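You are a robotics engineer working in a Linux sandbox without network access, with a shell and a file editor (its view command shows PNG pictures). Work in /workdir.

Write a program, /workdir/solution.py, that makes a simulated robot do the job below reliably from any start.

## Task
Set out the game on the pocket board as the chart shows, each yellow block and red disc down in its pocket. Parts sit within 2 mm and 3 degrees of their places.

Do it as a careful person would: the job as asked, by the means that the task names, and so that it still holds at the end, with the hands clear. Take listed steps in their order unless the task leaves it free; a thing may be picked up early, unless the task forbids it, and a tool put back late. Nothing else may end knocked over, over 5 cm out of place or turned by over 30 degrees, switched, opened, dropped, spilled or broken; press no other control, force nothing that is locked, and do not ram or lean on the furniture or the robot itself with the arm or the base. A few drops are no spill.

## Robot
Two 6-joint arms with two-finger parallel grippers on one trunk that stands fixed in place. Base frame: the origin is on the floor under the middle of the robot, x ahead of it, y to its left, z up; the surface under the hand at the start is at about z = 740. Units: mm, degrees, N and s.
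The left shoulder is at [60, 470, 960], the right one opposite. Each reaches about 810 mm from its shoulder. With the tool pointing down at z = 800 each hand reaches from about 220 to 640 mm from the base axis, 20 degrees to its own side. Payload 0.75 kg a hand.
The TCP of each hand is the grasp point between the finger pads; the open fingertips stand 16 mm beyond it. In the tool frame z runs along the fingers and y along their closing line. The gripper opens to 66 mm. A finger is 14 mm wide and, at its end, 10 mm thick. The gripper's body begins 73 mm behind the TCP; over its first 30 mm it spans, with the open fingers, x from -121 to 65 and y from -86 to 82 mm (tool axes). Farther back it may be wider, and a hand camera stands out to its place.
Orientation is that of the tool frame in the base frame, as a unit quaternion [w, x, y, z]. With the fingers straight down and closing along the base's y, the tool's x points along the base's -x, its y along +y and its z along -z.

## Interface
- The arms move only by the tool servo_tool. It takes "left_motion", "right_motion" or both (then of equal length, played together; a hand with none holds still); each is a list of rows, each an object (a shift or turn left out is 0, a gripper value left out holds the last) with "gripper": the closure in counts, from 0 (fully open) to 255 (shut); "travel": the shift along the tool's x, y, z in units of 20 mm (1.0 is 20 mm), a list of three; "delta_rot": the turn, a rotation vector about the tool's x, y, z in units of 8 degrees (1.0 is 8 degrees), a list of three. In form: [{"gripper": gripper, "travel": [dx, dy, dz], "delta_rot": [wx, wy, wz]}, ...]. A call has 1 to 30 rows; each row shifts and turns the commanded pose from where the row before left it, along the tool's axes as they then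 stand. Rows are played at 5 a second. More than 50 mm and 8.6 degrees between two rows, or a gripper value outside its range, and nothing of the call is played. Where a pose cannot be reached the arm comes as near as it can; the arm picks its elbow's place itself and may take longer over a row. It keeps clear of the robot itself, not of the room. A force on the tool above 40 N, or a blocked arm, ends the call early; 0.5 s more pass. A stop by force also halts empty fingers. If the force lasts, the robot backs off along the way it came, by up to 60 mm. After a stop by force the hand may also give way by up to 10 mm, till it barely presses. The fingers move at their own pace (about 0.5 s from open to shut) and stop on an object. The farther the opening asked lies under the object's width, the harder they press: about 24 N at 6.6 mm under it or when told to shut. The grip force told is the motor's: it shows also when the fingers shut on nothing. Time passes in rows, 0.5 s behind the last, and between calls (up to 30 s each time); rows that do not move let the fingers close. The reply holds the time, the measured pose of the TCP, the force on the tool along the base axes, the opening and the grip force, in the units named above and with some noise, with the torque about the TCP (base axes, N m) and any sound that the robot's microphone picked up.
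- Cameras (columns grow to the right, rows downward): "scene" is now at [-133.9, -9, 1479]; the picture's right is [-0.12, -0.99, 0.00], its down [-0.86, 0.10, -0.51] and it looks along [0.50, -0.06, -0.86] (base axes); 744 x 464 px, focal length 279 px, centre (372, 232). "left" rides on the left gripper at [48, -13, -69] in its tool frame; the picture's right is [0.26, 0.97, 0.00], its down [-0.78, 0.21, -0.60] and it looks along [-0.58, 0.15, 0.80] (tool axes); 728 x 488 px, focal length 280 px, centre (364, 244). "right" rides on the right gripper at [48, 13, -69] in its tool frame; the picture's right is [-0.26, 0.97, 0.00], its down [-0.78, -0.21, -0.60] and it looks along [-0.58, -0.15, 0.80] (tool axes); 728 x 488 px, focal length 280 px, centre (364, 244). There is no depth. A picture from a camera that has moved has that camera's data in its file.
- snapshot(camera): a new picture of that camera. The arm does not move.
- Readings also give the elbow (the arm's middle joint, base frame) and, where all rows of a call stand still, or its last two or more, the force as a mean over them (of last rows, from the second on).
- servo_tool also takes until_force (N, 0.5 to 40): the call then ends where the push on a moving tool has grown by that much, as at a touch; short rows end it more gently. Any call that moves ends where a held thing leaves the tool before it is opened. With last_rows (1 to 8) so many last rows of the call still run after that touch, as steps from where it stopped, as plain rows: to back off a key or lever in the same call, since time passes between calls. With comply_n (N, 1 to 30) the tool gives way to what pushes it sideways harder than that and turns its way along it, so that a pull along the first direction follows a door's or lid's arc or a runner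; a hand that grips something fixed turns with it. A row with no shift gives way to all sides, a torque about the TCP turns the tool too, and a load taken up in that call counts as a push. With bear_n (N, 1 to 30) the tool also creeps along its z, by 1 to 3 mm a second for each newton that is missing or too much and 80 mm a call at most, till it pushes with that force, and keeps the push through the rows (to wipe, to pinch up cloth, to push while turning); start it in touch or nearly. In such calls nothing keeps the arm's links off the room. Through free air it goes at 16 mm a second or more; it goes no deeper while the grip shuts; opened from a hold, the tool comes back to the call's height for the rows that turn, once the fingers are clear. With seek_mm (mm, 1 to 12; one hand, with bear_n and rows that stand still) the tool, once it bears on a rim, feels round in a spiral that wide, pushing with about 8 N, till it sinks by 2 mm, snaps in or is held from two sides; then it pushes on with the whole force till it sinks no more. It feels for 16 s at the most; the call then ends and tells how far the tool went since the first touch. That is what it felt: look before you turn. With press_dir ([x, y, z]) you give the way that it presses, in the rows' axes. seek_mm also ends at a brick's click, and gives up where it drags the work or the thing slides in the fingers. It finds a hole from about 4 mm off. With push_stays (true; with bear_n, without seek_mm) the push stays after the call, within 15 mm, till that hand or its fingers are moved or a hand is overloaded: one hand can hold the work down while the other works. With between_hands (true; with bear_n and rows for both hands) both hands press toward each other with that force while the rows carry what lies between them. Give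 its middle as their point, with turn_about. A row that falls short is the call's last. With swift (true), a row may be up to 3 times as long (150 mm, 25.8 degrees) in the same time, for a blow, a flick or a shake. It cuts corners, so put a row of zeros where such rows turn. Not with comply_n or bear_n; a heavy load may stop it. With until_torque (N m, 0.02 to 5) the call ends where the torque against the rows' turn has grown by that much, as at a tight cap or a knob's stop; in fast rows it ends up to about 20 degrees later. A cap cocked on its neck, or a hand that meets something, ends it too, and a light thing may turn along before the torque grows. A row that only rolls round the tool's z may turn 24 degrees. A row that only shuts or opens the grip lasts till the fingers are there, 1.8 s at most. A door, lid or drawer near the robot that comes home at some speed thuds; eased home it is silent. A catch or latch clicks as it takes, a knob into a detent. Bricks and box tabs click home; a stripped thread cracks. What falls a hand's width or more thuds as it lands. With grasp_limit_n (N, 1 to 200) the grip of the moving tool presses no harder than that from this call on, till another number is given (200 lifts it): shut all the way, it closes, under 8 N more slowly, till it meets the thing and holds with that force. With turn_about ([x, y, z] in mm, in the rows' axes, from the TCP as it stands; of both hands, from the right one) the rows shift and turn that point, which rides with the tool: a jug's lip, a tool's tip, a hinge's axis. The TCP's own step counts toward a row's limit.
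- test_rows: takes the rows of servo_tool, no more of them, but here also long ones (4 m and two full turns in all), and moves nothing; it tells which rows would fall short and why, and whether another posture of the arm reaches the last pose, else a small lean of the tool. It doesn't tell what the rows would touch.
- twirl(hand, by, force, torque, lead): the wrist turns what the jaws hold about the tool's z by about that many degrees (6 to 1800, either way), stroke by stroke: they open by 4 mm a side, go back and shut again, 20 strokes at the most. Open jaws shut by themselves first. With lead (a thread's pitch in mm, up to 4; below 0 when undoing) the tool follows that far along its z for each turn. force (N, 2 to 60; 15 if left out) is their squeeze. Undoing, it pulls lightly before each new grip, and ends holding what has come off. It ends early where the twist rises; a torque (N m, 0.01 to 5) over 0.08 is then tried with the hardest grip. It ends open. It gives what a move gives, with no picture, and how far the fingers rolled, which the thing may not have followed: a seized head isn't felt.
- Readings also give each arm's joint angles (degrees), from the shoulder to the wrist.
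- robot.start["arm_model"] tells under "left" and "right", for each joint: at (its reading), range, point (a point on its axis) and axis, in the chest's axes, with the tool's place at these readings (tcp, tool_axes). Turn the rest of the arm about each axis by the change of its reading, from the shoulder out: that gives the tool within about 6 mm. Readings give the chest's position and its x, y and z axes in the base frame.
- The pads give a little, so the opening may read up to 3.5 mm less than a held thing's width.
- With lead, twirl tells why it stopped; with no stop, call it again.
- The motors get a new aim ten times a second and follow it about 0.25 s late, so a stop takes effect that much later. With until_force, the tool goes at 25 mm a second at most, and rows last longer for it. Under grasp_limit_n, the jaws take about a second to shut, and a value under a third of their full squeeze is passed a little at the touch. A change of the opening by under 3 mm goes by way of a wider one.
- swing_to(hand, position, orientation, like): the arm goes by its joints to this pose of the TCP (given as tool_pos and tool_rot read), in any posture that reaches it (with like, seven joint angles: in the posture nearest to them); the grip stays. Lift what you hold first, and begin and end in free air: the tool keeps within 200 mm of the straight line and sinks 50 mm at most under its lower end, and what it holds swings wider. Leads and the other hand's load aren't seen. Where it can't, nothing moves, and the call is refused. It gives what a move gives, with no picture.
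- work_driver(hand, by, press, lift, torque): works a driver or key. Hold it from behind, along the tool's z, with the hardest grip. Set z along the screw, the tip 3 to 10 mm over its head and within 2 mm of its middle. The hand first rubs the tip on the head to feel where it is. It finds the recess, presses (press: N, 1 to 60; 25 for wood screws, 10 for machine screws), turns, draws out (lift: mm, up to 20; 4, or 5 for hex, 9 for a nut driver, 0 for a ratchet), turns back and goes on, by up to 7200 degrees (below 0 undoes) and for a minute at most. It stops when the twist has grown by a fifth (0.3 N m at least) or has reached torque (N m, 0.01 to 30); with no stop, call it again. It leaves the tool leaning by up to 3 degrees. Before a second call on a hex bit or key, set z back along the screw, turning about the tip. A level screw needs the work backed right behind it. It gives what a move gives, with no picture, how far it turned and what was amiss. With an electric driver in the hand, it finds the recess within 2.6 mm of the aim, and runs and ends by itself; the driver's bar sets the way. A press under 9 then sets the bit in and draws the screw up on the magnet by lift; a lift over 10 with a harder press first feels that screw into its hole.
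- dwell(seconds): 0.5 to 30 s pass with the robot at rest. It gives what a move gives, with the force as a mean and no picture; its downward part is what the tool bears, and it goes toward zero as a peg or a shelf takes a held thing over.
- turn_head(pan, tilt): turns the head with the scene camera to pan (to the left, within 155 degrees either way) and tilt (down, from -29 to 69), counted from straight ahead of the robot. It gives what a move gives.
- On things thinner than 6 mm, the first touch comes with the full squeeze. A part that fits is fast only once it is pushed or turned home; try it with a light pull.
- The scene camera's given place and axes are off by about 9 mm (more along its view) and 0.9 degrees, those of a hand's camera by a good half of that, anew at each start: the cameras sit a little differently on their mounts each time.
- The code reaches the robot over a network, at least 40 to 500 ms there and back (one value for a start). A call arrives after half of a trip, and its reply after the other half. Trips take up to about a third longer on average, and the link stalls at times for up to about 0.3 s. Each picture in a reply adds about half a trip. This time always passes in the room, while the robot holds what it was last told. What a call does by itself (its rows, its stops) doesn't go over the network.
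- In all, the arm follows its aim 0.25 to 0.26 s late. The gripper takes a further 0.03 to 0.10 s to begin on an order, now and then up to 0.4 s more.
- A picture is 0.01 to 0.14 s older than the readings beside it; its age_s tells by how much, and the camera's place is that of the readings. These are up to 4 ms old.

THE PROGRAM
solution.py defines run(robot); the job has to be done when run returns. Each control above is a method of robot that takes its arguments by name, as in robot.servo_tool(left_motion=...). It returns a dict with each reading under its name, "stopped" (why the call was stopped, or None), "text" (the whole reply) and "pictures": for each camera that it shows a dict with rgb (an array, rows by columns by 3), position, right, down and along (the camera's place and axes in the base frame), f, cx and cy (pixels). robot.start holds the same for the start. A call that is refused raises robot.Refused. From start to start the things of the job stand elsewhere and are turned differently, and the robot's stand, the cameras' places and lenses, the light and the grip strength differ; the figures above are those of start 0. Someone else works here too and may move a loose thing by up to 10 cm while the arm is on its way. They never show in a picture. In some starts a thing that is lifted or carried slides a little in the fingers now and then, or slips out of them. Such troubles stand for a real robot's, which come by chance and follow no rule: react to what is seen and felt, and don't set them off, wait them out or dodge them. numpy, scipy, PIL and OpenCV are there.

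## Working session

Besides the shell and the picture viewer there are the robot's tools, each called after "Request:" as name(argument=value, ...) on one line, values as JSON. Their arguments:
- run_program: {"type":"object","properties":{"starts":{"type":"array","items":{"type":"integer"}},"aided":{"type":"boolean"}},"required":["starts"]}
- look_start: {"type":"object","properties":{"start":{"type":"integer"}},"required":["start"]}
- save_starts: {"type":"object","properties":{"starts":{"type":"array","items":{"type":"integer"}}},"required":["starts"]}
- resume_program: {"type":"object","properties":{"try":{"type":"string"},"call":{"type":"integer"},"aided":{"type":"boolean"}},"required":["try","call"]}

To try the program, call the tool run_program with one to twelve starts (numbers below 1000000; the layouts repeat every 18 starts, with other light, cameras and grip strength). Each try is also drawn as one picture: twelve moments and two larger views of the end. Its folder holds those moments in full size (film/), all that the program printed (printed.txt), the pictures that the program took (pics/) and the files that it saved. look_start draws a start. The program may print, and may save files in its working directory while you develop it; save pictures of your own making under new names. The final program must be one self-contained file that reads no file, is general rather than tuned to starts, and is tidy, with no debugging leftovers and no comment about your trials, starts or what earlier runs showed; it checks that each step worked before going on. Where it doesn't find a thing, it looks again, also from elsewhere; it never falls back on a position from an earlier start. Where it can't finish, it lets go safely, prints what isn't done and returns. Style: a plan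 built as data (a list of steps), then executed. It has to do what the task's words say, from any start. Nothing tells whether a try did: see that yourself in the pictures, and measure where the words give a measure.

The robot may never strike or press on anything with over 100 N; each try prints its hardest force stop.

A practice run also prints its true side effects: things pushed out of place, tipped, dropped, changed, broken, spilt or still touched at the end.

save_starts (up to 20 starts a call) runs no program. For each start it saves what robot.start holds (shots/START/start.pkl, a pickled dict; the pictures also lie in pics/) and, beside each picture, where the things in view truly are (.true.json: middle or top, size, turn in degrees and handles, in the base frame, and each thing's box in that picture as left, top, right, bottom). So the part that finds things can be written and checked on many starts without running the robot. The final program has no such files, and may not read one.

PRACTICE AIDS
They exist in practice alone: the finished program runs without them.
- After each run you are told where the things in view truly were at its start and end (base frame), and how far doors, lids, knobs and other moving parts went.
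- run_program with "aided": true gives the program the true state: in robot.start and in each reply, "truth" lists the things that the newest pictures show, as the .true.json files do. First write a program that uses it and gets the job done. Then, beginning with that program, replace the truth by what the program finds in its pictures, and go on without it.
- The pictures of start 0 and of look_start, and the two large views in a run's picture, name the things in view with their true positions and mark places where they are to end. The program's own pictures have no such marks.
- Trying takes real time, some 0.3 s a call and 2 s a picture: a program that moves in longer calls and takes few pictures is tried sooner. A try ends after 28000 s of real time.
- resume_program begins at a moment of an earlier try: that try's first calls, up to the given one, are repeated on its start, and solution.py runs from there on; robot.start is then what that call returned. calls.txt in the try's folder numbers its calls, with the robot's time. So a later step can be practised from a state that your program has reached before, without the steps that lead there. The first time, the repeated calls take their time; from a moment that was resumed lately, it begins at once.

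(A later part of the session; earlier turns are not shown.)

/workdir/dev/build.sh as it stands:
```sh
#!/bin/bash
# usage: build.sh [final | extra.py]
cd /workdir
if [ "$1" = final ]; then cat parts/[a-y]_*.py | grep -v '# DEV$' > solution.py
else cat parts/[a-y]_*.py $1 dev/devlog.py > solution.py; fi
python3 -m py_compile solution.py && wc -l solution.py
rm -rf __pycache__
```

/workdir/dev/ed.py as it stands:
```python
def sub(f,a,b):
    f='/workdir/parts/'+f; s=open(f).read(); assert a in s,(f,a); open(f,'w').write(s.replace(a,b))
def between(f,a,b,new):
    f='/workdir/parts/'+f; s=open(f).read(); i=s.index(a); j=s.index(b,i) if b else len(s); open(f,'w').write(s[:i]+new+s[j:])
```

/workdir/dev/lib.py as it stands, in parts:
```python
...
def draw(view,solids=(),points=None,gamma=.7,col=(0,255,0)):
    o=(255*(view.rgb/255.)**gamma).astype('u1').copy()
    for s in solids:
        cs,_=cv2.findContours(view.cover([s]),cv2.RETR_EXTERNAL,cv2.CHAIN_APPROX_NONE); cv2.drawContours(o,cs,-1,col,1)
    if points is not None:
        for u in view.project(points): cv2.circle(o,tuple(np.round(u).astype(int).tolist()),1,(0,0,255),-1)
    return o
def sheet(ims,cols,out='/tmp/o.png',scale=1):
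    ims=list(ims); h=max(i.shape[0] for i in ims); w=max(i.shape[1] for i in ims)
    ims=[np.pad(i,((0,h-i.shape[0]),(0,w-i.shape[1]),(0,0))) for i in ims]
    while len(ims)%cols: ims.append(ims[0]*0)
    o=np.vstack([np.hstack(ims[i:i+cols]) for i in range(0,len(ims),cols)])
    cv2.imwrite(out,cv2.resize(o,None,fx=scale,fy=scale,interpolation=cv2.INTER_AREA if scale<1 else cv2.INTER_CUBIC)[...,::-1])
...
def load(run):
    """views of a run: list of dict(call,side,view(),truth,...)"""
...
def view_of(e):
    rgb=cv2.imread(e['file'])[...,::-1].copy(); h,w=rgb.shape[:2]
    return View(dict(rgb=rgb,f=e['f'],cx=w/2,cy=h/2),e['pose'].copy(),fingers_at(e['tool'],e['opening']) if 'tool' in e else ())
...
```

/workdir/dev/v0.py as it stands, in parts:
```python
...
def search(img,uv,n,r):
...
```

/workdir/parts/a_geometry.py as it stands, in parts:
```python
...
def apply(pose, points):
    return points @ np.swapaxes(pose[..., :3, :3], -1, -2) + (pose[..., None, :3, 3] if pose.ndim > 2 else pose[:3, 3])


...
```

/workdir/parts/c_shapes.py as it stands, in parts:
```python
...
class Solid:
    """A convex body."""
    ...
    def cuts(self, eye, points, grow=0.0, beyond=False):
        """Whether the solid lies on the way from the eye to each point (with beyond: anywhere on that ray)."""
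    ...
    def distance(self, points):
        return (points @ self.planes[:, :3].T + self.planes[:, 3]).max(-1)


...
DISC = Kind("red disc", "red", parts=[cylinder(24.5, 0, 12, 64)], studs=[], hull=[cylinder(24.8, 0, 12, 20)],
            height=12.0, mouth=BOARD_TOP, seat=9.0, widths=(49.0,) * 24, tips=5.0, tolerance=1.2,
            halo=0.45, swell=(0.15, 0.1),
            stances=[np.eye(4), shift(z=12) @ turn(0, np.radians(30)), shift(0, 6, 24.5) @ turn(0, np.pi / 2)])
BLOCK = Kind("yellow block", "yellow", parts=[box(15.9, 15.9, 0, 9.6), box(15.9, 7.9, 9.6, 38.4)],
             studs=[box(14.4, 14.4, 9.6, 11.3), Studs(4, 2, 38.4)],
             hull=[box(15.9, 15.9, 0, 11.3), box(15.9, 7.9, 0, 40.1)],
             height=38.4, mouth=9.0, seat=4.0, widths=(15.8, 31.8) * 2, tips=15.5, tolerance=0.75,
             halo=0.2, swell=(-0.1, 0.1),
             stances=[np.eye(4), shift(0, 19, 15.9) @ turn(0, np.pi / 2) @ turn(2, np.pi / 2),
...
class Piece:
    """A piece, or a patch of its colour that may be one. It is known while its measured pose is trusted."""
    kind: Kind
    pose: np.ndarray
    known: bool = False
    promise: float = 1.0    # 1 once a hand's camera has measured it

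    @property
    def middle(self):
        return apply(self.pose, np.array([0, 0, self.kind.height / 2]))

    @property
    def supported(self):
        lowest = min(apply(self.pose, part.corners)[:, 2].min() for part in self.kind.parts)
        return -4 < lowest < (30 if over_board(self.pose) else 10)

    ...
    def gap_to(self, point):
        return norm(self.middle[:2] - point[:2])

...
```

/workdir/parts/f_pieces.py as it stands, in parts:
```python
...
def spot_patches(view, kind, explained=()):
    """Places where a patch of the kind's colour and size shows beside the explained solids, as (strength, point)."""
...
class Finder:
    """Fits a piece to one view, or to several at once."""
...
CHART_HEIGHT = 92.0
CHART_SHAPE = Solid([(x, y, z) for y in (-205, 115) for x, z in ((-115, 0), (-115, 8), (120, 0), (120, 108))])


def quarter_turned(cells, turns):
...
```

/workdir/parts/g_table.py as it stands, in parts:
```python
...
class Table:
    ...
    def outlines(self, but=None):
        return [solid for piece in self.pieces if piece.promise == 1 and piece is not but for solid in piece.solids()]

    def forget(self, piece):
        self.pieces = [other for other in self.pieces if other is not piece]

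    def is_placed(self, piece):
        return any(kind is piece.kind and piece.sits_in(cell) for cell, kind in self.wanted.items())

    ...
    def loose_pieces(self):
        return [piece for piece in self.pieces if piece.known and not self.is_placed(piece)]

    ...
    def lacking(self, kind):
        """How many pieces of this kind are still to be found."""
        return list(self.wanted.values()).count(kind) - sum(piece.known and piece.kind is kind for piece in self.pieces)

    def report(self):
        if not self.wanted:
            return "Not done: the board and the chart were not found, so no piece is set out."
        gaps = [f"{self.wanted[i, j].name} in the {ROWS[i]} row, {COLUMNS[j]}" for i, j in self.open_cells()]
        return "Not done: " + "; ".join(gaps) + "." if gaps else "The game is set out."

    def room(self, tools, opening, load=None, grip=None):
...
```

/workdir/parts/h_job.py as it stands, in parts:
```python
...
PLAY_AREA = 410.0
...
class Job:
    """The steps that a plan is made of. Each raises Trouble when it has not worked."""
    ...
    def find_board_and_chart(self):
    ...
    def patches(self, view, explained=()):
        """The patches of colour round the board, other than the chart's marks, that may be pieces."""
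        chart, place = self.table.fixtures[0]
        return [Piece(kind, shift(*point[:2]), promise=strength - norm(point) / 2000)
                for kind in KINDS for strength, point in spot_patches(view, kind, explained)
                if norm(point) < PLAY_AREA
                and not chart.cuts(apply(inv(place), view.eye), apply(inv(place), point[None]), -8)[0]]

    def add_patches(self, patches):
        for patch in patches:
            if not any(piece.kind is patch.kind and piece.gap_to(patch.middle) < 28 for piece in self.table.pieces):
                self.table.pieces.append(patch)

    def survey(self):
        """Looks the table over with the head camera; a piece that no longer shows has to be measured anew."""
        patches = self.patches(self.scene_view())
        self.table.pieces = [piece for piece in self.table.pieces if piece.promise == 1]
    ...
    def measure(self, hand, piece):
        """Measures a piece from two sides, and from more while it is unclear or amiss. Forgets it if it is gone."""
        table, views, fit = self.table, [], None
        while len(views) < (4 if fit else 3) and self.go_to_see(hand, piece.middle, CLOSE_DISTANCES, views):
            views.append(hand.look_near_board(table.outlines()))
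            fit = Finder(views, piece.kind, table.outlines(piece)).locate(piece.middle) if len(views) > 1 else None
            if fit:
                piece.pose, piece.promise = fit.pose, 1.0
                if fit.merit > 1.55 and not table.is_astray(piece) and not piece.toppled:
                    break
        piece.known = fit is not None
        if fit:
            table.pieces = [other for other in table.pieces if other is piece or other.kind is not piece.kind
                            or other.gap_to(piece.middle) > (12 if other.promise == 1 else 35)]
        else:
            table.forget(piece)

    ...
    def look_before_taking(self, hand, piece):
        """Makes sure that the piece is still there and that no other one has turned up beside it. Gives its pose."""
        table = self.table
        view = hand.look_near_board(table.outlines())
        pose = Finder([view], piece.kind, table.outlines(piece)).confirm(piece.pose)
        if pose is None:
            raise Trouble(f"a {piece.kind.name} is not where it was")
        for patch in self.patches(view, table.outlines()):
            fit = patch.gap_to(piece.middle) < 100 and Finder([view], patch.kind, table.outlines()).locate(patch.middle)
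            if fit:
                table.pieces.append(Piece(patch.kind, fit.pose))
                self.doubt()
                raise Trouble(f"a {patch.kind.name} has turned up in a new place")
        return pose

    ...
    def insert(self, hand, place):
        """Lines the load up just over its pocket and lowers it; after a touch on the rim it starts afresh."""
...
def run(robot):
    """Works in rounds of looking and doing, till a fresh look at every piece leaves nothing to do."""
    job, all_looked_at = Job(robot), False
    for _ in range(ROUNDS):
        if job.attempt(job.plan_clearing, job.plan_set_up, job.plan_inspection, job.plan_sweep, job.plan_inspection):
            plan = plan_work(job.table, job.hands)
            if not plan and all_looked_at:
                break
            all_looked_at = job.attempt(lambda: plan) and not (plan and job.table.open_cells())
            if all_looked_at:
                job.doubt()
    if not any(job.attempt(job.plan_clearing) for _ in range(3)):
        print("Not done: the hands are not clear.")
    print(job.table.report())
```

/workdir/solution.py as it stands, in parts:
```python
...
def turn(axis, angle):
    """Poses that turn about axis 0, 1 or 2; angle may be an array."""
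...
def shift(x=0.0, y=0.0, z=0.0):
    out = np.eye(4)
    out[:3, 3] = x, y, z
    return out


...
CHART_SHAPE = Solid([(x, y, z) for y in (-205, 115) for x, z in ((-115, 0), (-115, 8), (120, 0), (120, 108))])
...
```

Request:
run_program(starts=[1008,1019,1020,1021,1022,1025,1999,2002,2003,2004])

```text
start 1008: the program ran to its end; ended at 1124 s after 460 calls; force stops 0; side effects: none; picture: runs/028_start1008/film.png
truly, at the start (base frame, mm): glued block middle [458.0, -332.0, 759.0], turned -166.0 degrees; thick disc middle [388.0, -244.0, 746.0], turned 50.0 degrees; glued block middle [381.0, 162.0, 759.0], turned 63.0 degrees; glued block middle [487.0, -113.0, 759.0], turned 36.0 degrees; thick disc middle [230.0, -310.0, 746.0], turned 17.0 degrees; thick disc middle [477.0, 95.0, 746.0], turned -68.0 degrees; thick disc middle [301.0, 117.0, 746.0], turned 173.0 degrees; glued block middle [309.0, -227.0, 759.0], turned 87.0 degrees; glued block middle [396.0, 43.0, 759.0], turned -17.0 degrees; yellow plug middle [381.0, 335.0, 746.0], turned -90.0 degrees
truly, at the end (base frame, mm): glued block middle [388.0, -163.0, 763.0], turned 180.0 degrees; thick disc middle [389.0, -101.0, 755.0], turned 65.0 degrees; glued block middle [327.0, -38.0, 763.0], turned -1.0 degrees; glued block middle [265.0, -100.0, 763.0], turned 0.0 degrees; thick disc middle [327.0, -162.0, 755.0], turned 34.0 degrees; thick disc middle [327.0, -100.0, 755.0], turned -81.0 degrees; thick disc middle [265.0, -38.0, 755.0], turned 159.0 degrees; glued block middle [265.0, -162.0, 763.0], turned -180.0 degrees; glued block middle [390.0, -39.0, 763.0], turned -90.0 degrees; yellow lead middle [271.0, 365.0, 743.0]; yellow plug middle [381.0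, 395.0, 746.0], turned -90.0 degrees; yellow plug middle [381.0, 335.0, 746.0], turned -90.0 degrees
The game is set out.

start 1019: the program ran to its end; ended at 1055 s after 431 calls; force stops 0; side effects: none; picture: runs/028_start1019/film.png
truly, at the start (base frame, mm): glued block middle [298.0, -256.0, 759.0], turned -85.0 degrees; thick disc middle [437.0, -276.0, 746.0], turned -30.0 degrees; glued block middle [594.0, -169.0, 759.0], turned -34.0 degrees; glued block middle [583.0, -94.0, 759.0], turned -102.0 degrees; thick disc middle [652.0, -255.0, 746.0], turned -74.0 degrees; thick disc middle [524.0, 169.0, 746.0], turned -143.0 degrees; thick disc middle [483.0, 49.0, 746.0], turned -41.0 degrees; glued block middle [575.0, 73.0, 759.0], turned 171.0 degrees; glued block middle [328.0, 152.0, 759.0], turned -116.0 degrees; game chart middle [756.0, -50.0, 786.0], turned -84.0 degrees
truly, at the end (base frame, mm): glued block middle [365.0, -162.0, 763.0], turned -90.0 degrees; thick disc middle [427.0, -162.0, 755.0], turned -15.0 degrees; glued block middle [489.0, -162.0, 763.0], turned 0.0 degrees; glued block middle [489.0, -38.0, 763.0], turned -90.0 degrees; thick disc middle [488.0, -100.0, 755.0], turned -59.0 degrees; thick disc middle [365.0, -38.0, 755.0], turned -173.0 degrees; thick disc middle [427.0, -100.0, 755.0], turned 34.0 degrees; glued block middle [364.0, -100.0, 763.0], turned 90.0 degrees; glued block middle [427.0, -38.0, 763.0], turned -180.0 degrees; yellow lead middle [371.0, 365.0, 743.0]; yellow plug middle [481.0, 395.0, 746.0], turned -90.0 degrees; yellow plug middle [481.0, 335.0, 746.0], turned -90.0 degrees
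The game is set out.

start 1020: the program ran to its end; ended at 1366 s after 602 calls; force stops 0; side effects: none; picture: runs/028_start1020/film.png
truly, at the start (base frame, mm): glued block middle [500.0, -275.0, 759.0], turned -18.0 degrees; thick disc middle [515.0, -207.0, 746.0], turned -70.0 degrees; glued block middle [586.0, -250.0, 759.0], turned -64.0 degrees; glued block middle [525.0, 226.0, 759.0], turned -9.0 degrees; thick disc middle [425.0, -231.0, 746.0], turned -9.0 degrees; thick disc middle [499.0, 87.0, 746.0], turned 29.0 degrees; thick disc middle [398.0, 212.0, 746.0], turned 12.0 degrees; glued block middle [323.0, 113.0, 759.0], turned -91.0 degrees; glued block middle [395.0, 101.0, 759.0], turned 130.0 degrees; game chart middle [714.0, -32.0, 786.0], turned -97.0 degrees; yellow plug middle [481.0, 385.0, 746.0], turned -90.0 degrees; yellow lead middle [371.0, 415.0, 743.0]
truly, at the end (base frame, mm): glued block middle [364.0, -112.0, 763.0], turned 0.0 degrees; thick disc middle [489.0, -50.0, 755.0], turned -55.0 degrees; glued block middle [489.0, -112.0, 763.0], turned -90.0 degrees; glued block middle [489.0, 11.0, 763.0], turned -90.0 degrees; thick disc middle [427.0, -112.0, 755.0], turned 6.0 degrees; thick disc middle [427.0, -50.0, 755.0], turned 59.0 degrees; thick disc middle [365.0, 13.0, 755.0], turned -4.0 degrees; glued block middle [365.0, -50.0, 763.0], turned -91.0 degrees; glued block middle [427.0, 12.0, 763.0], turned 0.0 degrees; yellow lead middle [371.0, 415.0, 743.0]; yellow plug middle [481.0, 385.0, 746.0], turned -90.0 degrees; yellow plug middle [481.0, 445.0, 746.0], turned -90.0 degrees
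Looking again: a yellow block has turned up in a new place.
The game is set out.

start 1021: the program ran to its end; ended at 1157 s after 463 calls; force stops 0; side effects: none; picture: runs/028_start1021/film.png
truly, at the start (base frame, mm): glued block middle [612.0, 129.0, 759.0], turned -76.0 degrees; thick disc middle [618.0, -192.0, 746.0], turned 7.0 degrees; glued block middle [369.0, -239.0, 759.0], turned -165.0 degrees; glued block middle [427.0, -172.0, 759.0], turned 151.0 degrees; thick disc middle [354.0, -166.0, 746.0], turned -123.0 degrees; thick disc middle [590.0, -15.0, 746.0], turned -168.0 degrees; thick disc middle [440.0, 194.0, 746.0], turned 76.0 degrees; glued block middle [491.0, -148.0, 759.0], turned 172.0 degrees; glued block middle [536.0, 256.0, 759.0], turned -13.0 degrees; yellow lead middle [371.0, 465.0, 743.0]; yellow plug middle [481.0, 435.0, 746.0], turned -90.0 degrees
truly, at the end (base frame, mm): glued block middle [490.0, 62.0, 763.0], turned -90.0 degrees; thick disc middle [427.0, 0.0, 755.0], turned 37.0 degrees; glued block middle [365.0, -62.0, 763.0], turned -180.0 degrees; glued block middle [364.0, 0.0, 763.0], turned -180.0 degrees; thick disc middle [427.0, -61.0, 755.0], turned -123.0 degrees; thick disc middle [489.0, 1.0, 755.0], turned -138.0 degrees; thick disc middle [364.0, 63.0, 755.0], turned 62.0 degrees; glued block middle [489.0, -62.0, 763.0], turned -180.0 degrees; glued block middle [426.0, 62.0, 763.0], turned -180.0 degrees; yellow lead middle [371.0, 465.0, 743.0]; yellow plug middle [481.0, 435.0, 746.0], turned -90.0 degrees; yellow plug middle [481.0, 495.0, 746.0], turned -90.0 degrees
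Looking again: a yellow block does not lie as it should yet.
The game is set out.

start 1022: the program ran to its end; ended at 1248 s after 525 calls; force stops 0; side effects: none; picture: runs/028_start1022/film.png
truly, at the start (base frame, mm): glued block middle [591.0, -143.0, 759.0], turned -85.0 degrees; thick disc middle [499.0, -332.0, 746.0], turned 154.0 degrees; glued block middle [416.0, -404.0, 759.0], turned -113.0 degrees; glued block middle [598.0, -321.0, 759.0], turned -161.0 degrees; thick disc middle [346.0, -311.0, 746.0], turned -115.0 degrees; thick disc middle [357.0, 6.0, 746.0], turned 3.0 degrees; thick disc middle [568.0, 2.0, 746.0], turned 3.0 degrees; glued block middle [502.0, 26.0, 759.0], turned -10.0 degrees; glued block middle [316.0, 117.0, 759.0], turned 22.0 degrees; yellow lead middle [371.0, 315.0, 743.0]; yellow plug middle [481.0, 285.0, 746.0], turned -90.0 degrees; yellow plug middle [481.0, 345.0, 746.0], turned -90.0 degrees
truly, at the end (base frame, mm): glued block middle [489.0, -88.0, 763.0], turned 0.0 degrees; thick disc middle [489.0, -149.0, 755.0], turned 169.0 degrees; glued block middle [364.0, -212.0, 763.0], turned -90.0 degrees; glued block middle [489.0, -212.0, 763.0], turned -90.0 degrees; thick disc middle [426.0, -212.0, 755.0], turned -97.0 degrees; thick disc middle [426.0, -150.0, 755.0], turned 17.0 degrees; thick disc middle [365.0, -88.0, 755.0], turned 4.0 degrees; glued block middle [426.0, -87.0, 763.0], turned -90.0 degrees; glued block middle [365.0, -150.0, 763.0], turned 90.0 degrees; yellow lead middle [371.0, 315.0, 743.0]; yellow plug middle [481.0, 345.0, 746.0], turned -90.0 degrees; yellow plug middle [481.0, 285.0, 746.0], turned -90.0 degrees
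Looking again: the left arm was stopped: stopped in row 8 (left hand): the held thing left the tool; the commanded pose is now the measured one.
The game is set out.

start 1025: the program ran to its end; ended at 1091 s after 476 calls; force stops 0; side effects: none; picture: runs/028_start1025/film.png
truly, at the start (base frame, mm): glued block middle [632.0, -229.0, 759.0], turned -14.0 degrees; thick disc middle [516.0, -222.0, 746.0], turned -146.0 degrees; glued block middle [406.0, -210.0, 759.0], turned -165.0 degrees; glued block middle [452.0, 92.0, 759.0], turned -136.0 degrees; thick disc middle [276.0, -211.0, 746.0], turned -171.0 degrees; thick disc middle [332.0, 127.0, 746.0], turned 101.0 degrees; thick disc middle [360.0, 225.0, 746.0], turned -177.0 degrees; glued block middle [545.0, 120.0, 759.0], turned 67.0 degrees; glued block middle [484.0, 255.0, 759.0], turned -171.0 degrees; yellow plug middle [431.0, 385.0, 746.0], turned -90.0 degrees; yellow lead middle [321.0, 415.0, 743.0]; game chart middle [691.0, -38.0, 786.0], turned -90.0 degrees; yellow plug middle [431.0, 445.0, 746.0], turned -90.0 degrees
truly, at the end (base frame, mm): glued block middle [439.0, -112.0, 763.0], turned 0.0 degrees; thick disc middle [439.0, -50.0, 755.0], turned -131.0 degrees; glued block middle [315.0, -112.0, 763.0], turned 180.0 degrees; glued block middle [378.0, 11.0, 763.0], turned -180.0 degrees; thick disc middle [376.0, -112.0, 755.0], turned -171.0 degrees; thick disc middle [316.0, 12.0, 755.0], turned 86.0 degrees; thick disc middle [377.0, -50.0, 755.0], turned 168.0 degrees; glued block middle [439.0, 12.0, 763.0], turned 0.0 degrees; glued block middle [315.0, -50.0, 763.0], turned 90.0 degrees; yellow lead middle [321.0, 415.0,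 743.0]; yellow plug middle [431.0, 385.0, 746.0], turned -90.0 degrees; yellow plug middle [431.0, 445.0, 746.0], turned -90.0 degrees
The game is set out.

start 1999: the program ran to its end; ended at 1073 s after 451 calls; force stops 0; side effects: none; picture: runs/028_start1999/film.png
truly, at the start (base frame, mm): glued block middle [483.0, -42.0, 759.0], turned -29.0 degrees; thick disc middle [307.0, -272.0, 746.0], turned 86.0 degrees; glued block middle [480.0, -167.0, 759.0], turned -15.0 degrees; glued block middle [523.0, -331.0, 759.0], turned -176.0 degrees; thick disc middle [409.0, -279.0, 746.0], turned 102.0 degrees; thick disc middle [394.0, 205.0, 746.0], turned 156.0 degrees; thick disc middle [279.0, 174.0, 746.0], turned 45.0 degrees; glued block middle [456.0, 43.0, 759.0], turned -66.0 degrees; glued block middle [392.0, 87.0, 759.0], turned -100.0 degrees; game chart middle [645.0, -141.0, 786.0], turned -92.0 degrees; yellow plug middle [381.0, 335.0, 746.0], turned -90.0 degrees; yellow lead middle [271.0, 365.0, 743.0]; yellow plug middle [381.0, 395.0, 746.0], turned -90.0 degrees
truly, at the end (base frame, mm): glued block middle [265.0, -100.0, 763.0], turned 90.0 degrees; thick disc middle [327.0, -163.0, 755.0], turned 101.0 degrees; glued block middle [389.0, -162.0, 763.0], turned 0.0 degrees; glued block middle [265.0, -162.0, 763.0], turned 90.0 degrees; thick disc middle [389.0, -99.0, 755.0], turned 114.0 degrees; thick disc middle [328.0, -100.0, 755.0], turned 111.0 degrees; thick disc middle [265.0, -37.0, 755.0], turned 30.0 degrees; glued block middle [389.0, -38.0, 763.0], turned -90.0 degrees; glued block middle [327.0, -38.0, 763.0], turned -180.0 degrees; yellow lead middle [271.0, 365.0, 743.0]; yellow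 plug middle [381.0, 395.0, 746.0], turned -90.0 degrees; yellow plug middle [381.0, 335.0, 746.0], turned -90.0 degrees
Looking again: the right arm was stopped: stopped in row 6 (right hand): the held thing left the tool; the commanded pose is now the measured one.
The game is set out.

start 2002: the program ran to its end; ended at 1405 s after 602 calls; force stops 0; side effects: none; picture: runs/028_start2002/film.png
truly, at the start (base frame, mm): glued block middle [582.0, -83.0, 759.0], turned 83.0 degrees; thick disc middle [602.0, -339.0, 746.0], turned -125.0 degrees; glued block middle [474.0, -334.0, 759.0], turned 35.0 degrees; glued block middle [473.0, 201.0, 759.0], turned 78.0 degrees; thick disc middle [424.0, -229.0, 746.0], turned -174.0 degrees; thick disc middle [522.0, -247.0, 746.0], turned 16.0 degrees; thick disc middle [346.0, 121.0, 746.0], turned 153.0 degrees; glued block middle [686.0, 76.0, 759.0], turned 37.0 degrees; glued block middle [578.0, 25.0, 759.0], turned 36.0 degrees; game chart middle [741.0, -119.0, 786.0], turned -86.0 degrees
truly, at the end (base frame, mm): glued block middle [489.0, -162.0, 763.0], turned 89.0 degrees; thick disc middle [427.0, -99.0, 755.0], turned -177.0 degrees; glued block middle [365.0, -162.0, 763.0], turned 90.0 degrees; glued block middle [428.0, -39.0, 763.0], turned 0.0 degrees; thick disc middle [427.0, -163.0, 755.0], turned -174.0 degrees; thick disc middle [488.0, -100.0, 755.0], turned 46.0 degrees; thick disc middle [365.0, -38.0, 755.0], turned 137.0 degrees; glued block middle [488.0, -39.0, 763.0], turned 0.0 degrees; glued block middle [366.0, -100.0, 763.0], turned 0.0 degrees; yellow lead middle [371.0, 365.0, 743.0]; yellow plug middle [481.0, 395.0, 746.0], turned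 -90.0 degrees; yellow plug middle [481.0, 335.0, 746.0], turned -90.0 degrees
Looking again: the right arm was stopped: stopped in row 16 (right hand): the held thing left the tool; the commanded pose is now the measured one.
The game is set out.

start 2003: the program ran to its end; ended at 1170 s after 462 calls; force stops 0; side effects: none; picture: runs/028_start2003/film.png
truly, at the start (base frame, mm): glued block middle [283.0, -198.0, 759.0], turned 34.0 degrees; thick disc middle [510.0, -249.0, 746.0], turned 17.0 degrees; glued block middle [525.0, -5.0, 759.0], turned 108.0 degrees; glued block middle [433.0, 135.0, 759.0], turned 30.0 degrees; thick disc middle [268.0, -269.0, 746.0], turned -173.0 degrees; thick disc middle [583.0, 180.0, 746.0], turned -80.0 degrees; thick disc middle [331.0, 124.0, 746.0], turned 31.0 degrees; glued block middle [517.0, 76.0, 759.0], turned -102.0 degrees; glued block middle [326.0, 238.0, 759.0], turned -150.0 degrees; yellow plug middle [431.0, 385.0, 746.0], turned -90.0 degrees; yellow lead middle [321.0, 415.0, 743.0]; game chart middle [703.0, -55.0, 786.0], turned -90.0 degrees
truly, at the end (base frame, mm): glued block middle [314.0, -113.0, 763.0], turned 90.0 degrees; thick disc middle [438.0, -50.0, 755.0], turned 33.0 degrees; glued block middle [439.0, -112.0, 763.0], turned 180.0 degrees; glued block middle [377.0, 12.0, 763.0], turned 0.0 degrees; thick disc middle [377.0, -112.0, 755.0], turned -158.0 degrees; thick disc middle [377.0, -50.0, 755.0], turned -110.0 degrees; thick disc middle [315.0, 11.0, 755.0], turned 21.0 degrees; glued block middle [439.0, 13.0, 763.0], turned -180.0 degrees; glued block middle [315.0, -50.0, 763.0], turned 0.0 degrees; yellow lead middle [321.0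, 415.0, 743.0]; yellow plug middle [431.0, 385.0, 746.0], turned -90.0 degrees; yellow plug middle [431.0, 445.0, 746.0], turned -90.0 degrees
Looking again: a yellow block is not where it was.
The game is set out.

start 2004: the program ran to its end; ended at 1118 s after 434 calls; force stops 0; side effects: none; picture: runs/028_start2004/film.png
truly, at the start (base frame, mm): glued block middle [327.0, -206.0, 759.0], turned -131.0 degrees; thick disc middle [458.0, -189.0, 746.0], turned -171.0 degrees; glued block middle [586.0, -98.0, 759.0], turned 13.0 degrees; glued block middle [555.0, 320.0, 759.0], turned 22.0 degrees; thick disc middle [558.0, -10.0, 746.0], turned -135.0 degrees; thick disc middle [452.0, 260.0, 746.0], turned -178.0 degrees; thick disc middle [379.0, 143.0, 746.0], turned 38.0 degrees; glued block middle [499.0, 158.0, 759.0], turned 40.0 degrees; glued block middle [610.0, 208.0, 759.0], turned 170.0 degrees; yellow plug middle [481.0, 435.0, 746.0], turned -90.0 degrees; yellow lead middle [371.0, 465.0, 743.0]; yellow plug middle [481.0, 495.0, 746.0], turned -90.0 degrees
truly, at the end (base frame, mm): glued block middle [365.0, -62.0, 763.0], turned -90.0 degrees; thick disc middle [427.0, -62.0, 755.0], turned -156.0 degrees; glued block middle [489.0, -62.0, 763.0], turned 0.0 degrees; glued block middle [555.0, 320.0, 759.0], turned 22.0 degrees; thick disc middle [489.0, -1.0, 755.0], turned -121.0 degrees; thick disc middle [428.0, 0.0, 755.0], turned 153.0 degrees; thick disc middle [365.0, 62.0, 755.0], turned 24.0 degrees; glued block middle [427.0, 62.0, 763.0], turned 0.0 degrees; glued block middle [489.0, 62.0, 763.0], turned -180.0 degrees; yellow lead middle [371.0, 465.0, 743.0]; yellow plug middle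 [481.0, 435.0, 746.0], turned -90.0 degrees; yellow plug middle [481.0, 495.0, 746.0], turned -90.0 degrees
Not done: yellow block in the near row, middle.
```

```bash
cd /workdir/runs/028_start2004; ls pics | grep scene.png | tr '\n' ' '; cd /workdir/dev; cat > a6.py <<'E'
from lib import *
d='/workdir/runs/028_start2004/pics/'
F=sorted(glob.glob(d+'*scene.png'))
ims=[cv2.resize(cv2.imread(f)[...,::-1][120:330,150:500],None,fx=2.2,fy=2.2,interpolation=cv2.INTER_CUBIC) for f in (F[2],F[-1])]
sheet(ims,2,out='/tmp/p.png')
E
python3 a6.py
```

```text
000_scene.png 012_scene.png 013_scene.png 421_scene.png 422_scene.png 
```

View /tmp/p.png

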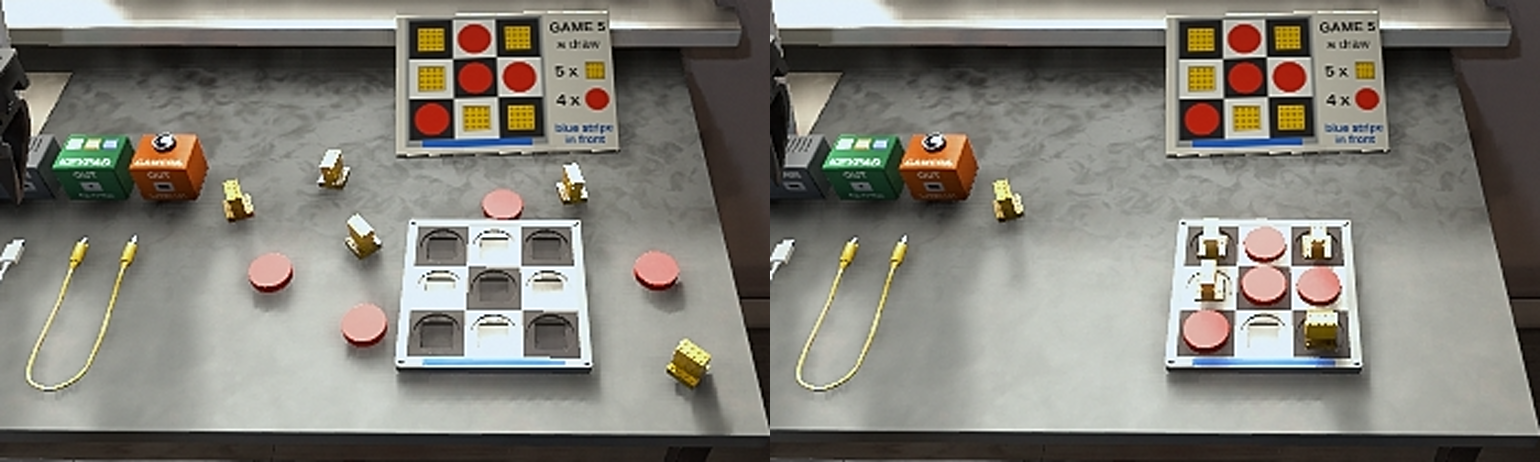

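```bash
cd /workdir; dev/build.sh
```

```text
1696 solution.py
```

Request:
run_program(starts=[2004], aided=true)

```text
start 2004: the program ran to its end; ended at 1397 s after 540 calls; force stops 0; side effects: none; picture: runs/029_start2004/film.png
truly, at the start (base frame, mm): glued block middle [327.0, -206.0, 759.0], turned -131.0 degrees; thick disc middle [458.0, -189.0, 746.0], turned -171.0 degrees; glued block middle [586.0, -98.0, 759.0], turned 13.0 degrees; glued block middle [555.0, 320.0, 759.0], turned 22.0 degrees; thick disc middle [558.0, -10.0, 746.0], turned -135.0 degrees; thick disc middle [452.0, 260.0, 746.0], turned -178.0 degrees; thick disc middle [379.0, 143.0, 746.0], turned 38.0 degrees; glued block middle [499.0, 158.0, 759.0], turned 40.0 degrees; glued block middle [610.0, 208.0, 759.0], turned 170.0 degrees; yellow plug middle [481.0, 435.0, 746.0], turned -90.0 degrees; yellow lead middle [371.0, 465.0, 743.0]; yellow plug middle [481.0, 495.0, 746.0], turned -90.0 degrees
truly, at the end (base frame, mm): glued block middle [364.0, -63.0, 763.0], turned -90.0 degrees; thick disc middle [428.0, -62.0, 755.0], turned -156.0 degrees; glued block middle [488.0, -63.0, 763.0], turned 0.0 degrees; glued block middle [365.0, 0.0, 763.0], turned 0.0 degrees; thick disc middle [489.0, 0.0, 755.0], turned -120.0 degrees; thick disc middle [427.0, 0.0, 755.0], turned 77.0 degrees; thick disc middle [365.0, 63.0, 755.0], turned 23.0 degrees; glued block middle [427.0, 62.0, 763.0], turned 0.0 degrees; glued block middle [489.0, 62.0, 763.0], turned -180.0 degrees; yellow lead middle [371.0, 465.0, 743.0]; yellow plug middle [481.0, 435.0, 746.0], turned -90.0 degrees; yellow plug middle [481.0, 495.0, 746.0], turned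 -90.0 degrees
Looking again: a yellow block has turned up in a new place.
The game is set out.
```

```bash
cd /workdir; cp dev/old/final_026.py solution.py; cd dev; python3 sm.py 029; grep -E '^(survey|locate|next|aside|scene)' ../runs/029_start2004/notes.txt | cut -c1-260 | head -24
```

```text
== 029_start2004 gates [2, 1, 5, 1, 5, 1, 1, 2, 3] touches 2 merit min 0.95 confirm min 0.88 col min 0.38
   locate yellow [293.36 -30.34  -3.62] tilt 114.3 yaw 109.8 n 2 col 0.99 share 0.84 match 0.99 handicap 0.18  @29 calibrate right
   locate yellow [291.11 -31.14  -1.17] tilt 115.5 yaw 109.8 n 3 col 0.80 share 0.62 match 0.82 handicap 0.18  @29 calibrate right
   locate yellow [292.08 -30.58  -2.22] tilt 115.3 yaw 107.9 n 4 col 0.79 share 0.52 match 0.81 handicap 0.18  @29 calibrate right
   aside yellow [292.08 -30.58  16.98] [np.float64(inf), np.float64(inf)]  @29 calibrate right
   locate yellow [128.64 321.04  -0.02] tilt 0.1 yaw 22.3 n 1 col 0.38 share 0.65 match 0.80 handicap 0.00  @159 pick left red[ 26.26 260.79] [0. 0.]
   TROUBLE 163 a yellow block has turned up in a new place  @159 pick left red[ 26.26 260.79] [0. 0.]
   locate yellow [293.81 -30.3   -5.87] tilt 114.6 yaw 108.7 n 2 col 0.99 share 0.81 match 0.98 handicap 0.18  @167 survey
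   locate yellow [291.01 -31.42  -2.53] tilt 116.1 yaw 110.4 n 3 col 0.82 share 0.61 match 0.84 handicap 0.18  @167 survey
   locate yellow [291.01 -31.42  16.67] none  @167 survey
scene 0.8782958 [435.86  -7.48 740.     0.    -0.    -0.93] ('yyrrryyry', array([345.19,  29.83,   0.  ,   0.  ,   0.  ,   3.13]))
survey r[  27. -189.]0.14 r[  9. 261.]0.08 r[144. -15.]0.13 r[-66. 141.]0.11 y[171. 210.]0.10 y[-102. -210.]0.11 y[ 57. 156.]0.13 y[147. -99.]0.12 y[279. -36.]0.07 y[117. 327.]0.01
locate yellow [ -99.69 -205.45    0.7 ] tilt 0.5 yaw 48.8 n 2 col 0.63 share 0.83 match 0.95 handicap 0.00
locate red [  30.62 -188.9     0.19] tilt 1.3 yaw -0.0 n 2 col 0.96 share 0.85 match 0.99 handicap 0.00
locate yellow [158.07 -97.67   0.12] tilt 0.4 yaw 12.0 n 2 col 0.76 share 0.82 match 0.96 handicap 0.00
locate yellow [293.36 -30.34  -3.62] tilt 114.3 yaw 109.8 n 2 col 0.99 share 0.84 match 0.99 handicap 0.18
locate yellow [291.11 -31.14  -1.17] tilt 115.5 yaw 109.8 n 3 col 0.80 share 0.62 match 0.82 handicap 0.18
locate yellow [292.08 -30.58  -2.22] tilt 115.3 yaw 107.9 n 4 col 0.79 share 0.52 match 0.81 handicap 0.18
locate red [130.02 -10.37  -0.29] tilt 1.7 yaw -0.0 n 2 col 0.90 share 0.86 match 0.98 handicap 0.00
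locate red [-48.04 142.76   0.53] tilt 1.3 yaw -0.0 n 2 col 0.94 share 0.87 match 0.99 handicap 0.00
locate yellow [ 72.06 157.56   0.59] tilt 0.8 yaw 40.3 n 2 col 0.59 share 0.69 match 0.94 handicap 0.00
locate yellow [ 71.86 157.5    0.33] tilt 0.7 yaw 40.3 n 3 col 0.69 share 0.70 match 0.97 handicap 0.00
locate yellow [183.78 208.69  -1.43] tilt 0.5 yaw 169.5 n 2 col 0.85 share 0.60 match 0.96 handicap 0.00
locate yellow [183.63 208.65  -1.27] tilt 0.3 yaw 169.5 n 3 col 0.85 share 0.53 match 0.95 handicap 0.00
locate yellow [183.78 208.64  -1.41] tilt 0.7 yaw 169.9 n 4 col 0.83 share 0.56 match 0.96 handicap 0.00
locate red [ 26.35 260.76  -0.3 ] tilt 0.9 yaw 0.0 n 2 col 0.87 share 0.70 match 0.99 handicap 0.00
aside yellow [292.08 -30.58  16.98] [np.float64(inf), np.float64(inf)]
next red [129.88 -10.28] (1, 0) 14.4 [('right', array([62.,  0.]))]
next red [  30.59 -188.77] (0, -1) 0.0 [('right', array([  0., -62.]))]
next red [ 26.26 260.79] (0, 0) 0.3 [('left', array([0., 0.]))]
next red [-48.14 142.67] (-1, 1) 0.0 [('left', array([-62.,  62.]))]
next yellow [158.17 -97.62] (1, -1) 4.2 [('right', array([ 62., -62.]))]
next yellow [183.97 208.78] (1, 1) 1.2 [('left', array([62., 62.]))]
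next yellow [ 72.08 157.4 ] (0, 1) 0.0 [('left', array([ 0., 62.]))]
```

```bash
cd /workdir; cmp solution.py dev/old/final_026.py && echo "final file in place"; cd dev; cat > a7.py <<'E'
from lib import *
import re
V=load('029_start2004')
print([l[:400] for l in open('/workdir/runs/029_start2004/notes.txt') if l.startswith('truth')][0])
chart=shift(345.19,29.83)@turn(2,np.radians(3.13))
ims=[]
for e in V:
    if e['side']=='scene' and not ims:
        v=view_of(e); v.pose=V[1]['pose']; im=draw(v,[(CHART_SHAPE,chart)],np.array([[279,-36,19.]])); ims.append(cv2.resize(im[110:300,230:510],None,fx=2.55,fy=2.55,interpolation=cv2.INTER_CUBIC))
hand=[e for e in V if e['side']!='scene'][12:]
for e in hand[6:9]:
    ims.append(draw(view_of(e),[(CHART_SHAPE,chart)],np.array([[292,-30.5,17.]])))
sheet(ims,2,out='/tmp/p.png',scale=.8)
E
OMP_NUM_THREADS=1 python3 a7.py
```

```text
final file in place
truth g(327, -206, 759, -131, 0) t(458, -189, 746, -171, 0) g(586, -98, 759, 13, 0) g(555, 320, 759, 22, 0) t(558, -10, 746, -135, 0) t(452, 260, 746, -178, 0) t(379, 143, 746, 38, 0) g(499, 158, 759, 40, 0) g(610, 208, 759, 170, 0)
```

View /tmp/p.png

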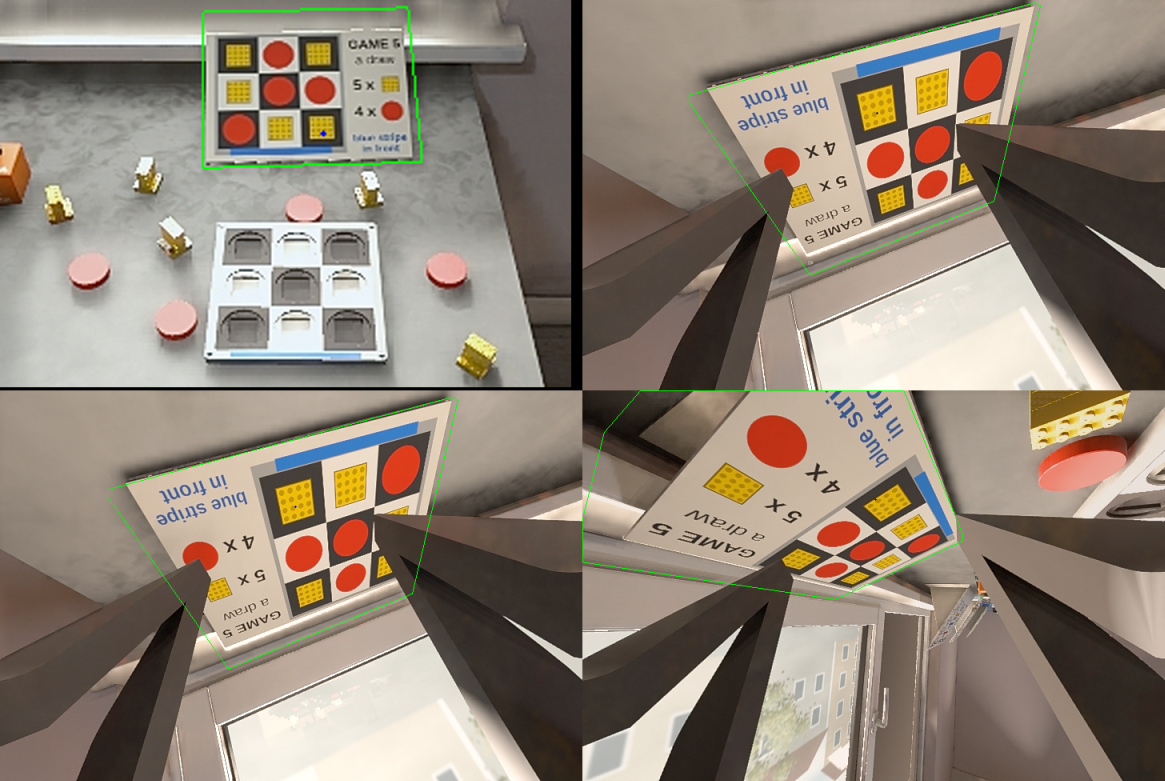

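```bash
cd /workdir/dev; cp -r ../parts old/parts_026; python3 - <<'E'
import sys; sys.path.insert(0,'.')
from ed import *
sub('f_pieces.py','''(120, 0), (120, 108))])
''','''(120, 0), (120, 108))])
CHART_PRINT = Solid([(x, y, z) for y in (-190, 100) for x, z in ((-97, -20), (-97, 45), (120, -20), (120, 115))])
''')
sub('g_table.py','''    def forget(self, piece):''','''    def on_chart(self, eye, point):
        """Whether what the eye sees at this point is one of the chart's printed marks."""
        back = inv(self.fixtures[0][1])
        return CHART_PRINT.cuts(apply(back, eye), apply(back, point[None]))[0]

    def forget(self, piece):''')
sub('g_table.py','''        """How many pieces of this kind are still to be found."""
        return list(self.wanted.values()).count(kind) - sum(piece.known and piece.kind is kind for piece in self.pieces)
''','''        """How many pieces of this kind are still to be found."""
        found = [piece.kind for piece in self.pieces if piece.known and (self.is_placed(piece) or not piece.written_off)]
        return list(self.wanted.values()).count(kind) - found.count(kind)

    def write_off_loose_pieces(self):
        """What no hand can get at may be no piece at all, so it must not end the search for others."""
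        for piece in self.loose_pieces():
            piece.written_off = True
''')
sub('c_shapes.py','''    promise: float = 1.0    # 1 once a hand's camera has measured it
''','''    promise: float = 1.0  # 1 once a hand's camera has measured it
    written_off: bool = False
''')
between('h_job.py','''        chart, place = self.table.fixtures[0]''','''    def add_patches''','''        return [Piece(kind, shift(*point[:2]), promise=strength - norm(point) / 2000)
                for kind in KINDS for strength, point in spot_patches(view, kind, explained)
                if norm(point) < PLAY_AREA and not self.table.on_chart(view.eye, point)]

    def locate(self, views, piece):
        """Fits the piece or patch to the views. Gives None if there is nothing but perhaps a mark on the chart."""
        fit = Finder(views, piece.kind, self.table.outlines(piece)).locate(piece.middle)
        if fit is None:
            return None
        middle = Piece(piece.kind, fit.pose).middle
        return None if all(self.table.on_chart(view.eye, middle) for view in views) else fit

''')
sub('h_job.py','fit = Finder(views, piece.kind, table.outlines(piece)).locate(piece.middle) if len(views) > 1 else None','fit = self.locate(views, piece) if len(views) > 1 else None')
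sub('h_job.py','fit = patch.gap_to(piece.middle) < 100 and Finder([view], patch.kind, table.outlines()).locate(patch.middle)','fit = patch.gap_to(piece.middle) < 100 and self.locate([view], patch)')
sub('h_job.py','''            if not plan and all_looked_at:
                break
''','''            if not plan:
                if all_looked_at:
                    break
                job.table.write_off_loose_pieces()
''')
E
cat > a8.py <<'E'
from lib import *
import lib,re,multiprocessing as mp
lib.note=lambda *a:None
L=pickle.load(open('layouts.pkl','rb'))
S=pickle.load(open('/workdir/shots/0/start.pkl','rb'))
def one(d):
    s=int(d.split('start')[-1]); fs=sorted(glob.glob(d+'/pics/01*_scene.png'))
    if len(fs)<2: return None
    def pic(f):
        j=json.load(open(f[:-3]+'json')); j['rgb']=cv2.imread(f)[...,::-1].copy(); return j
    P=[pic(fs[0]),pic(fs[1])]
    class R:
        start=S
        def turn_head(self,**k): pass
        def snapshot(self,camera): return {'pictures':{'scene':P.pop(0)}}
    job=Job(R()); job.find_board_and_chart(); job.survey()
    lay=L[s%18]; T=[(DISC if 'disc' in t['name'] else BLOCK,np.array(t['centre'][:2])-lay['board']) for t in lay['things'] if 'chart' not in t['name']]
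    false=['%s%s%.2f'%(p.kind.colour[0],p.middle[:2].round(),p.promise) for p in job.table.pieces if not any(k is p.kind and p.gap_to(c)<38 for k,c in T)]
    miss=[(k.colour,c) for k,c in T if not any(k is p.kind and p.gap_to(c)<38 for p in job.table.pieces)]
    back=inv(job.table.fixtures[0][1]); gap=min(CHART_PRINT.distance(apply(back,np.array([[*c,k.height/2]])))[0] for k,c in T)
    return s,false,miss,round(gap)
with mp.Pool(2) as p:
    res=[r for r in p.map(one,sorted(glob.glob('/workdir/runs/02[5-9]*'))) if r]
print(len(res),'least gap of a true piece to the print',min(r[3] for r in res))
for r in res:
    if r[1] or r[2]: print(*r)
E
OMP_NUM_THREADS=1 python3 a8.py
```

```text
31 least gap of a true piece to the print 37
```

```bash
cd /workdir/dev; python3 - <<'E'
import sys; sys.path.insert(0,'.')
from ed import *
between('g_table.py','''        found = [piece.kind for''','''    def report(''','''        found = [piece for piece in self.pieces if piece.known and piece.kind is kind]
        counting = sum(self.is_placed(piece) or not piece.written_off for piece in found)
        return list(self.wanted.values()).count(kind) - counting

    def write_off_loose_pieces(self):
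        """What no hand can get at may be no piece at all, and must not end the search. Tells whether there is any."""
        pieces = [piece for piece in self.loose_pieces() if not piece.written_off]
        for piece in pieces:
            piece.written_off = True
        return bool(pieces)

''')
sub('h_job.py','''            if not plan:
                if all_looked_at:
                    break
                job.table.write_off_loose_pieces()
''','''            if not plan and job.table.write_off_loose_pieces():
                continue
            if not plan and all_looked_at:
                break
''')
E
cat > phantom.py <<'E'

# practice only: a phantom block on the chart that always measures as present
_measure, _calibrate = Job.measure, Job.calibrate
_PH = []
def _cal(self, hand):
    _calibrate(self, hand)
    if not _PH:
        _PH.append(Piece(BLOCK, self.table.fixtures[0][1] @ shift(-40, -60, 0) @ BLOCK.stances[2]))
        self.table.pieces.append(_PH[0])
def _mea(self, hand, piece):
    if _PH and piece is _PH[0]:
        piece.known = True
    else:
        _measure(self, hand, piece)
Job.measure, Job.calibrate = _mea, _cal
E
cd ..; dev/build.sh dev/phantom.py; tail -22 parts/h_job.py
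```

```text
1735 solution.py
        return [("inspect", piece) for piece in likely + [piece for piece in patches if piece not in likely]]

    def plan_sweep(self):
        return [("sweep", self.hands[point[1] < 0], point) for point in SWEEP_POINTS]


def run(robot):
    """Works in rounds of looking and doing, till a fresh look at every piece leaves nothing to do."""
    job, all_looked_at = Job(robot), False
    for _ in range(ROUNDS):
        if job.attempt(job.plan_clearing, job.plan_set_up, job.plan_inspection, job.plan_sweep, job.plan_inspection):
            plan = plan_work(job.table, job.hands)
            if not plan and job.table.write_off_loose_pieces():
                continue
            if not plan and all_looked_at:
                break
            all_looked_at = job.attempt(lambda: plan) and not (plan and job.table.open_cells())
            if all_looked_at:
                job.doubt()
    if not any(job.attempt(job.plan_clearing) for _ in range(3)):
        print("Not done: the hands are not clear.")
    print(job.table.report())
```

Request:
run_program(starts=[2004,1021], aided=true)

```text
start 2004: the program ran to its end; ended at 1293 s after 522 calls; force stops 0; side effects: none; picture: runs/030_start2004/film.png
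truly, at the start (base frame, mm): glued block middle [327.0, -206.0, 759.0], turned -131.0 degrees; thick disc middle [458.0, -189.0, 746.0], turned -171.0 degrees; glued block middle [586.0, -98.0, 759.0], turned 13.0 degrees; glued block middle [555.0, 320.0, 759.0], turned 22.0 degrees; thick disc middle [558.0, -10.0, 746.0], turned -135.0 degrees; thick disc middle [452.0, 260.0, 746.0], turned -178.0 degrees; thick disc middle [379.0, 143.0, 746.0], turned 38.0 degrees; glued block middle [499.0, 158.0, 759.0], turned 40.0 degrees; glued block middle [610.0, 208.0, 759.0], turned 170.0 degrees; yellow plug middle [481.0, 435.0, 746.0], turned -90.0 degrees; yellow lead middle [371.0, 465.0, 743.0]; yellow plug middle [481.0, 495.0, 746.0], turned -90.0 degrees
truly, at the end (base frame, mm): glued block middle [365.0, -62.0, 763.0], turned -90.0 degrees; thick disc middle [427.0, -61.0, 755.0], turned -156.0 degrees; glued block middle [490.0, -61.0, 763.0], turned 0.0 degrees; glued block middle [365.0, 0.0, 763.0], turned 90.0 degrees; thick disc middle [489.0, -1.0, 755.0], turned -121.0 degrees; thick disc middle [427.0, -1.0, 755.0], turned 153.0 degrees; thick disc middle [365.0, 63.0, 755.0], turned 23.0 degrees; glued block middle [428.0, 62.0, 763.0], turned 0.0 degrees; glued block middle [489.0, 62.0, 763.0], turned -180.0 degrees; yellow lead middle [371.0, 465.0, 743.0]; yellow plug middle [481.0, 435.0, 746.0], turned -90.0 degrees; yellow plug middle [481.0, 495.0, 746.0], turned -90.0 degrees
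The game is set out.

start 1021: the program ran to its end; ended at 1365 s after 563 calls; force stops 0; side effects: none; picture: runs/030_start1021/film.png
truly, at the start (base frame, mm): glued block middle [612.0, 129.0, 759.0], turned -76.0 degrees; thick disc middle [618.0, -192.0, 746.0], turned 7.0 degrees; glued block middle [369.0, -239.0, 759.0], turned -165.0 degrees; glued block middle [427.0, -172.0, 759.0], turned 151.0 degrees; thick disc middle [354.0, -166.0, 746.0], turned -123.0 degrees; thick disc middle [590.0, -15.0, 746.0], turned -168.0 degrees; thick disc middle [440.0, 194.0, 746.0], turned 76.0 degrees; glued block middle [491.0, -148.0, 759.0], turned 172.0 degrees; glued block middle [536.0, 256.0, 759.0], turned -13.0 degrees; yellow lead middle [371.0, 465.0, 743.0]; yellow plug middle [481.0, 435.0, 746.0], turned -90.0 degrees
truly, at the end (base frame, mm): glued block middle [489.0, 62.0, 763.0], turned -91.0 degrees; thick disc middle [427.0, 0.0, 755.0], turned 37.0 degrees; glued block middle [365.0, -62.0, 763.0], turned 180.0 degrees; glued block middle [365.0, 0.0, 763.0], turned 180.0 degrees; thick disc middle [427.0, -62.0, 755.0], turned -168.0 degrees; thick disc middle [489.0, -1.0, 755.0], turned -168.0 degrees; thick disc middle [365.0, 62.0, 755.0], turned 61.0 degrees; glued block middle [488.0, -63.0, 763.0], turned -180.0 degrees; glued block middle [427.0, 62.0, 763.0], turned -90.0 degrees; yellow lead middle [371.0, 465.0, 743.0]; yellow plug middle [481.0, 435.0, 746.0], turned -90.0 degrees; yellow plug middle [481.0, 495.0, 746.0], turned -90.0 degrees
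Looking again: a yellow block has turned up in a new place.
The game is set out.
```

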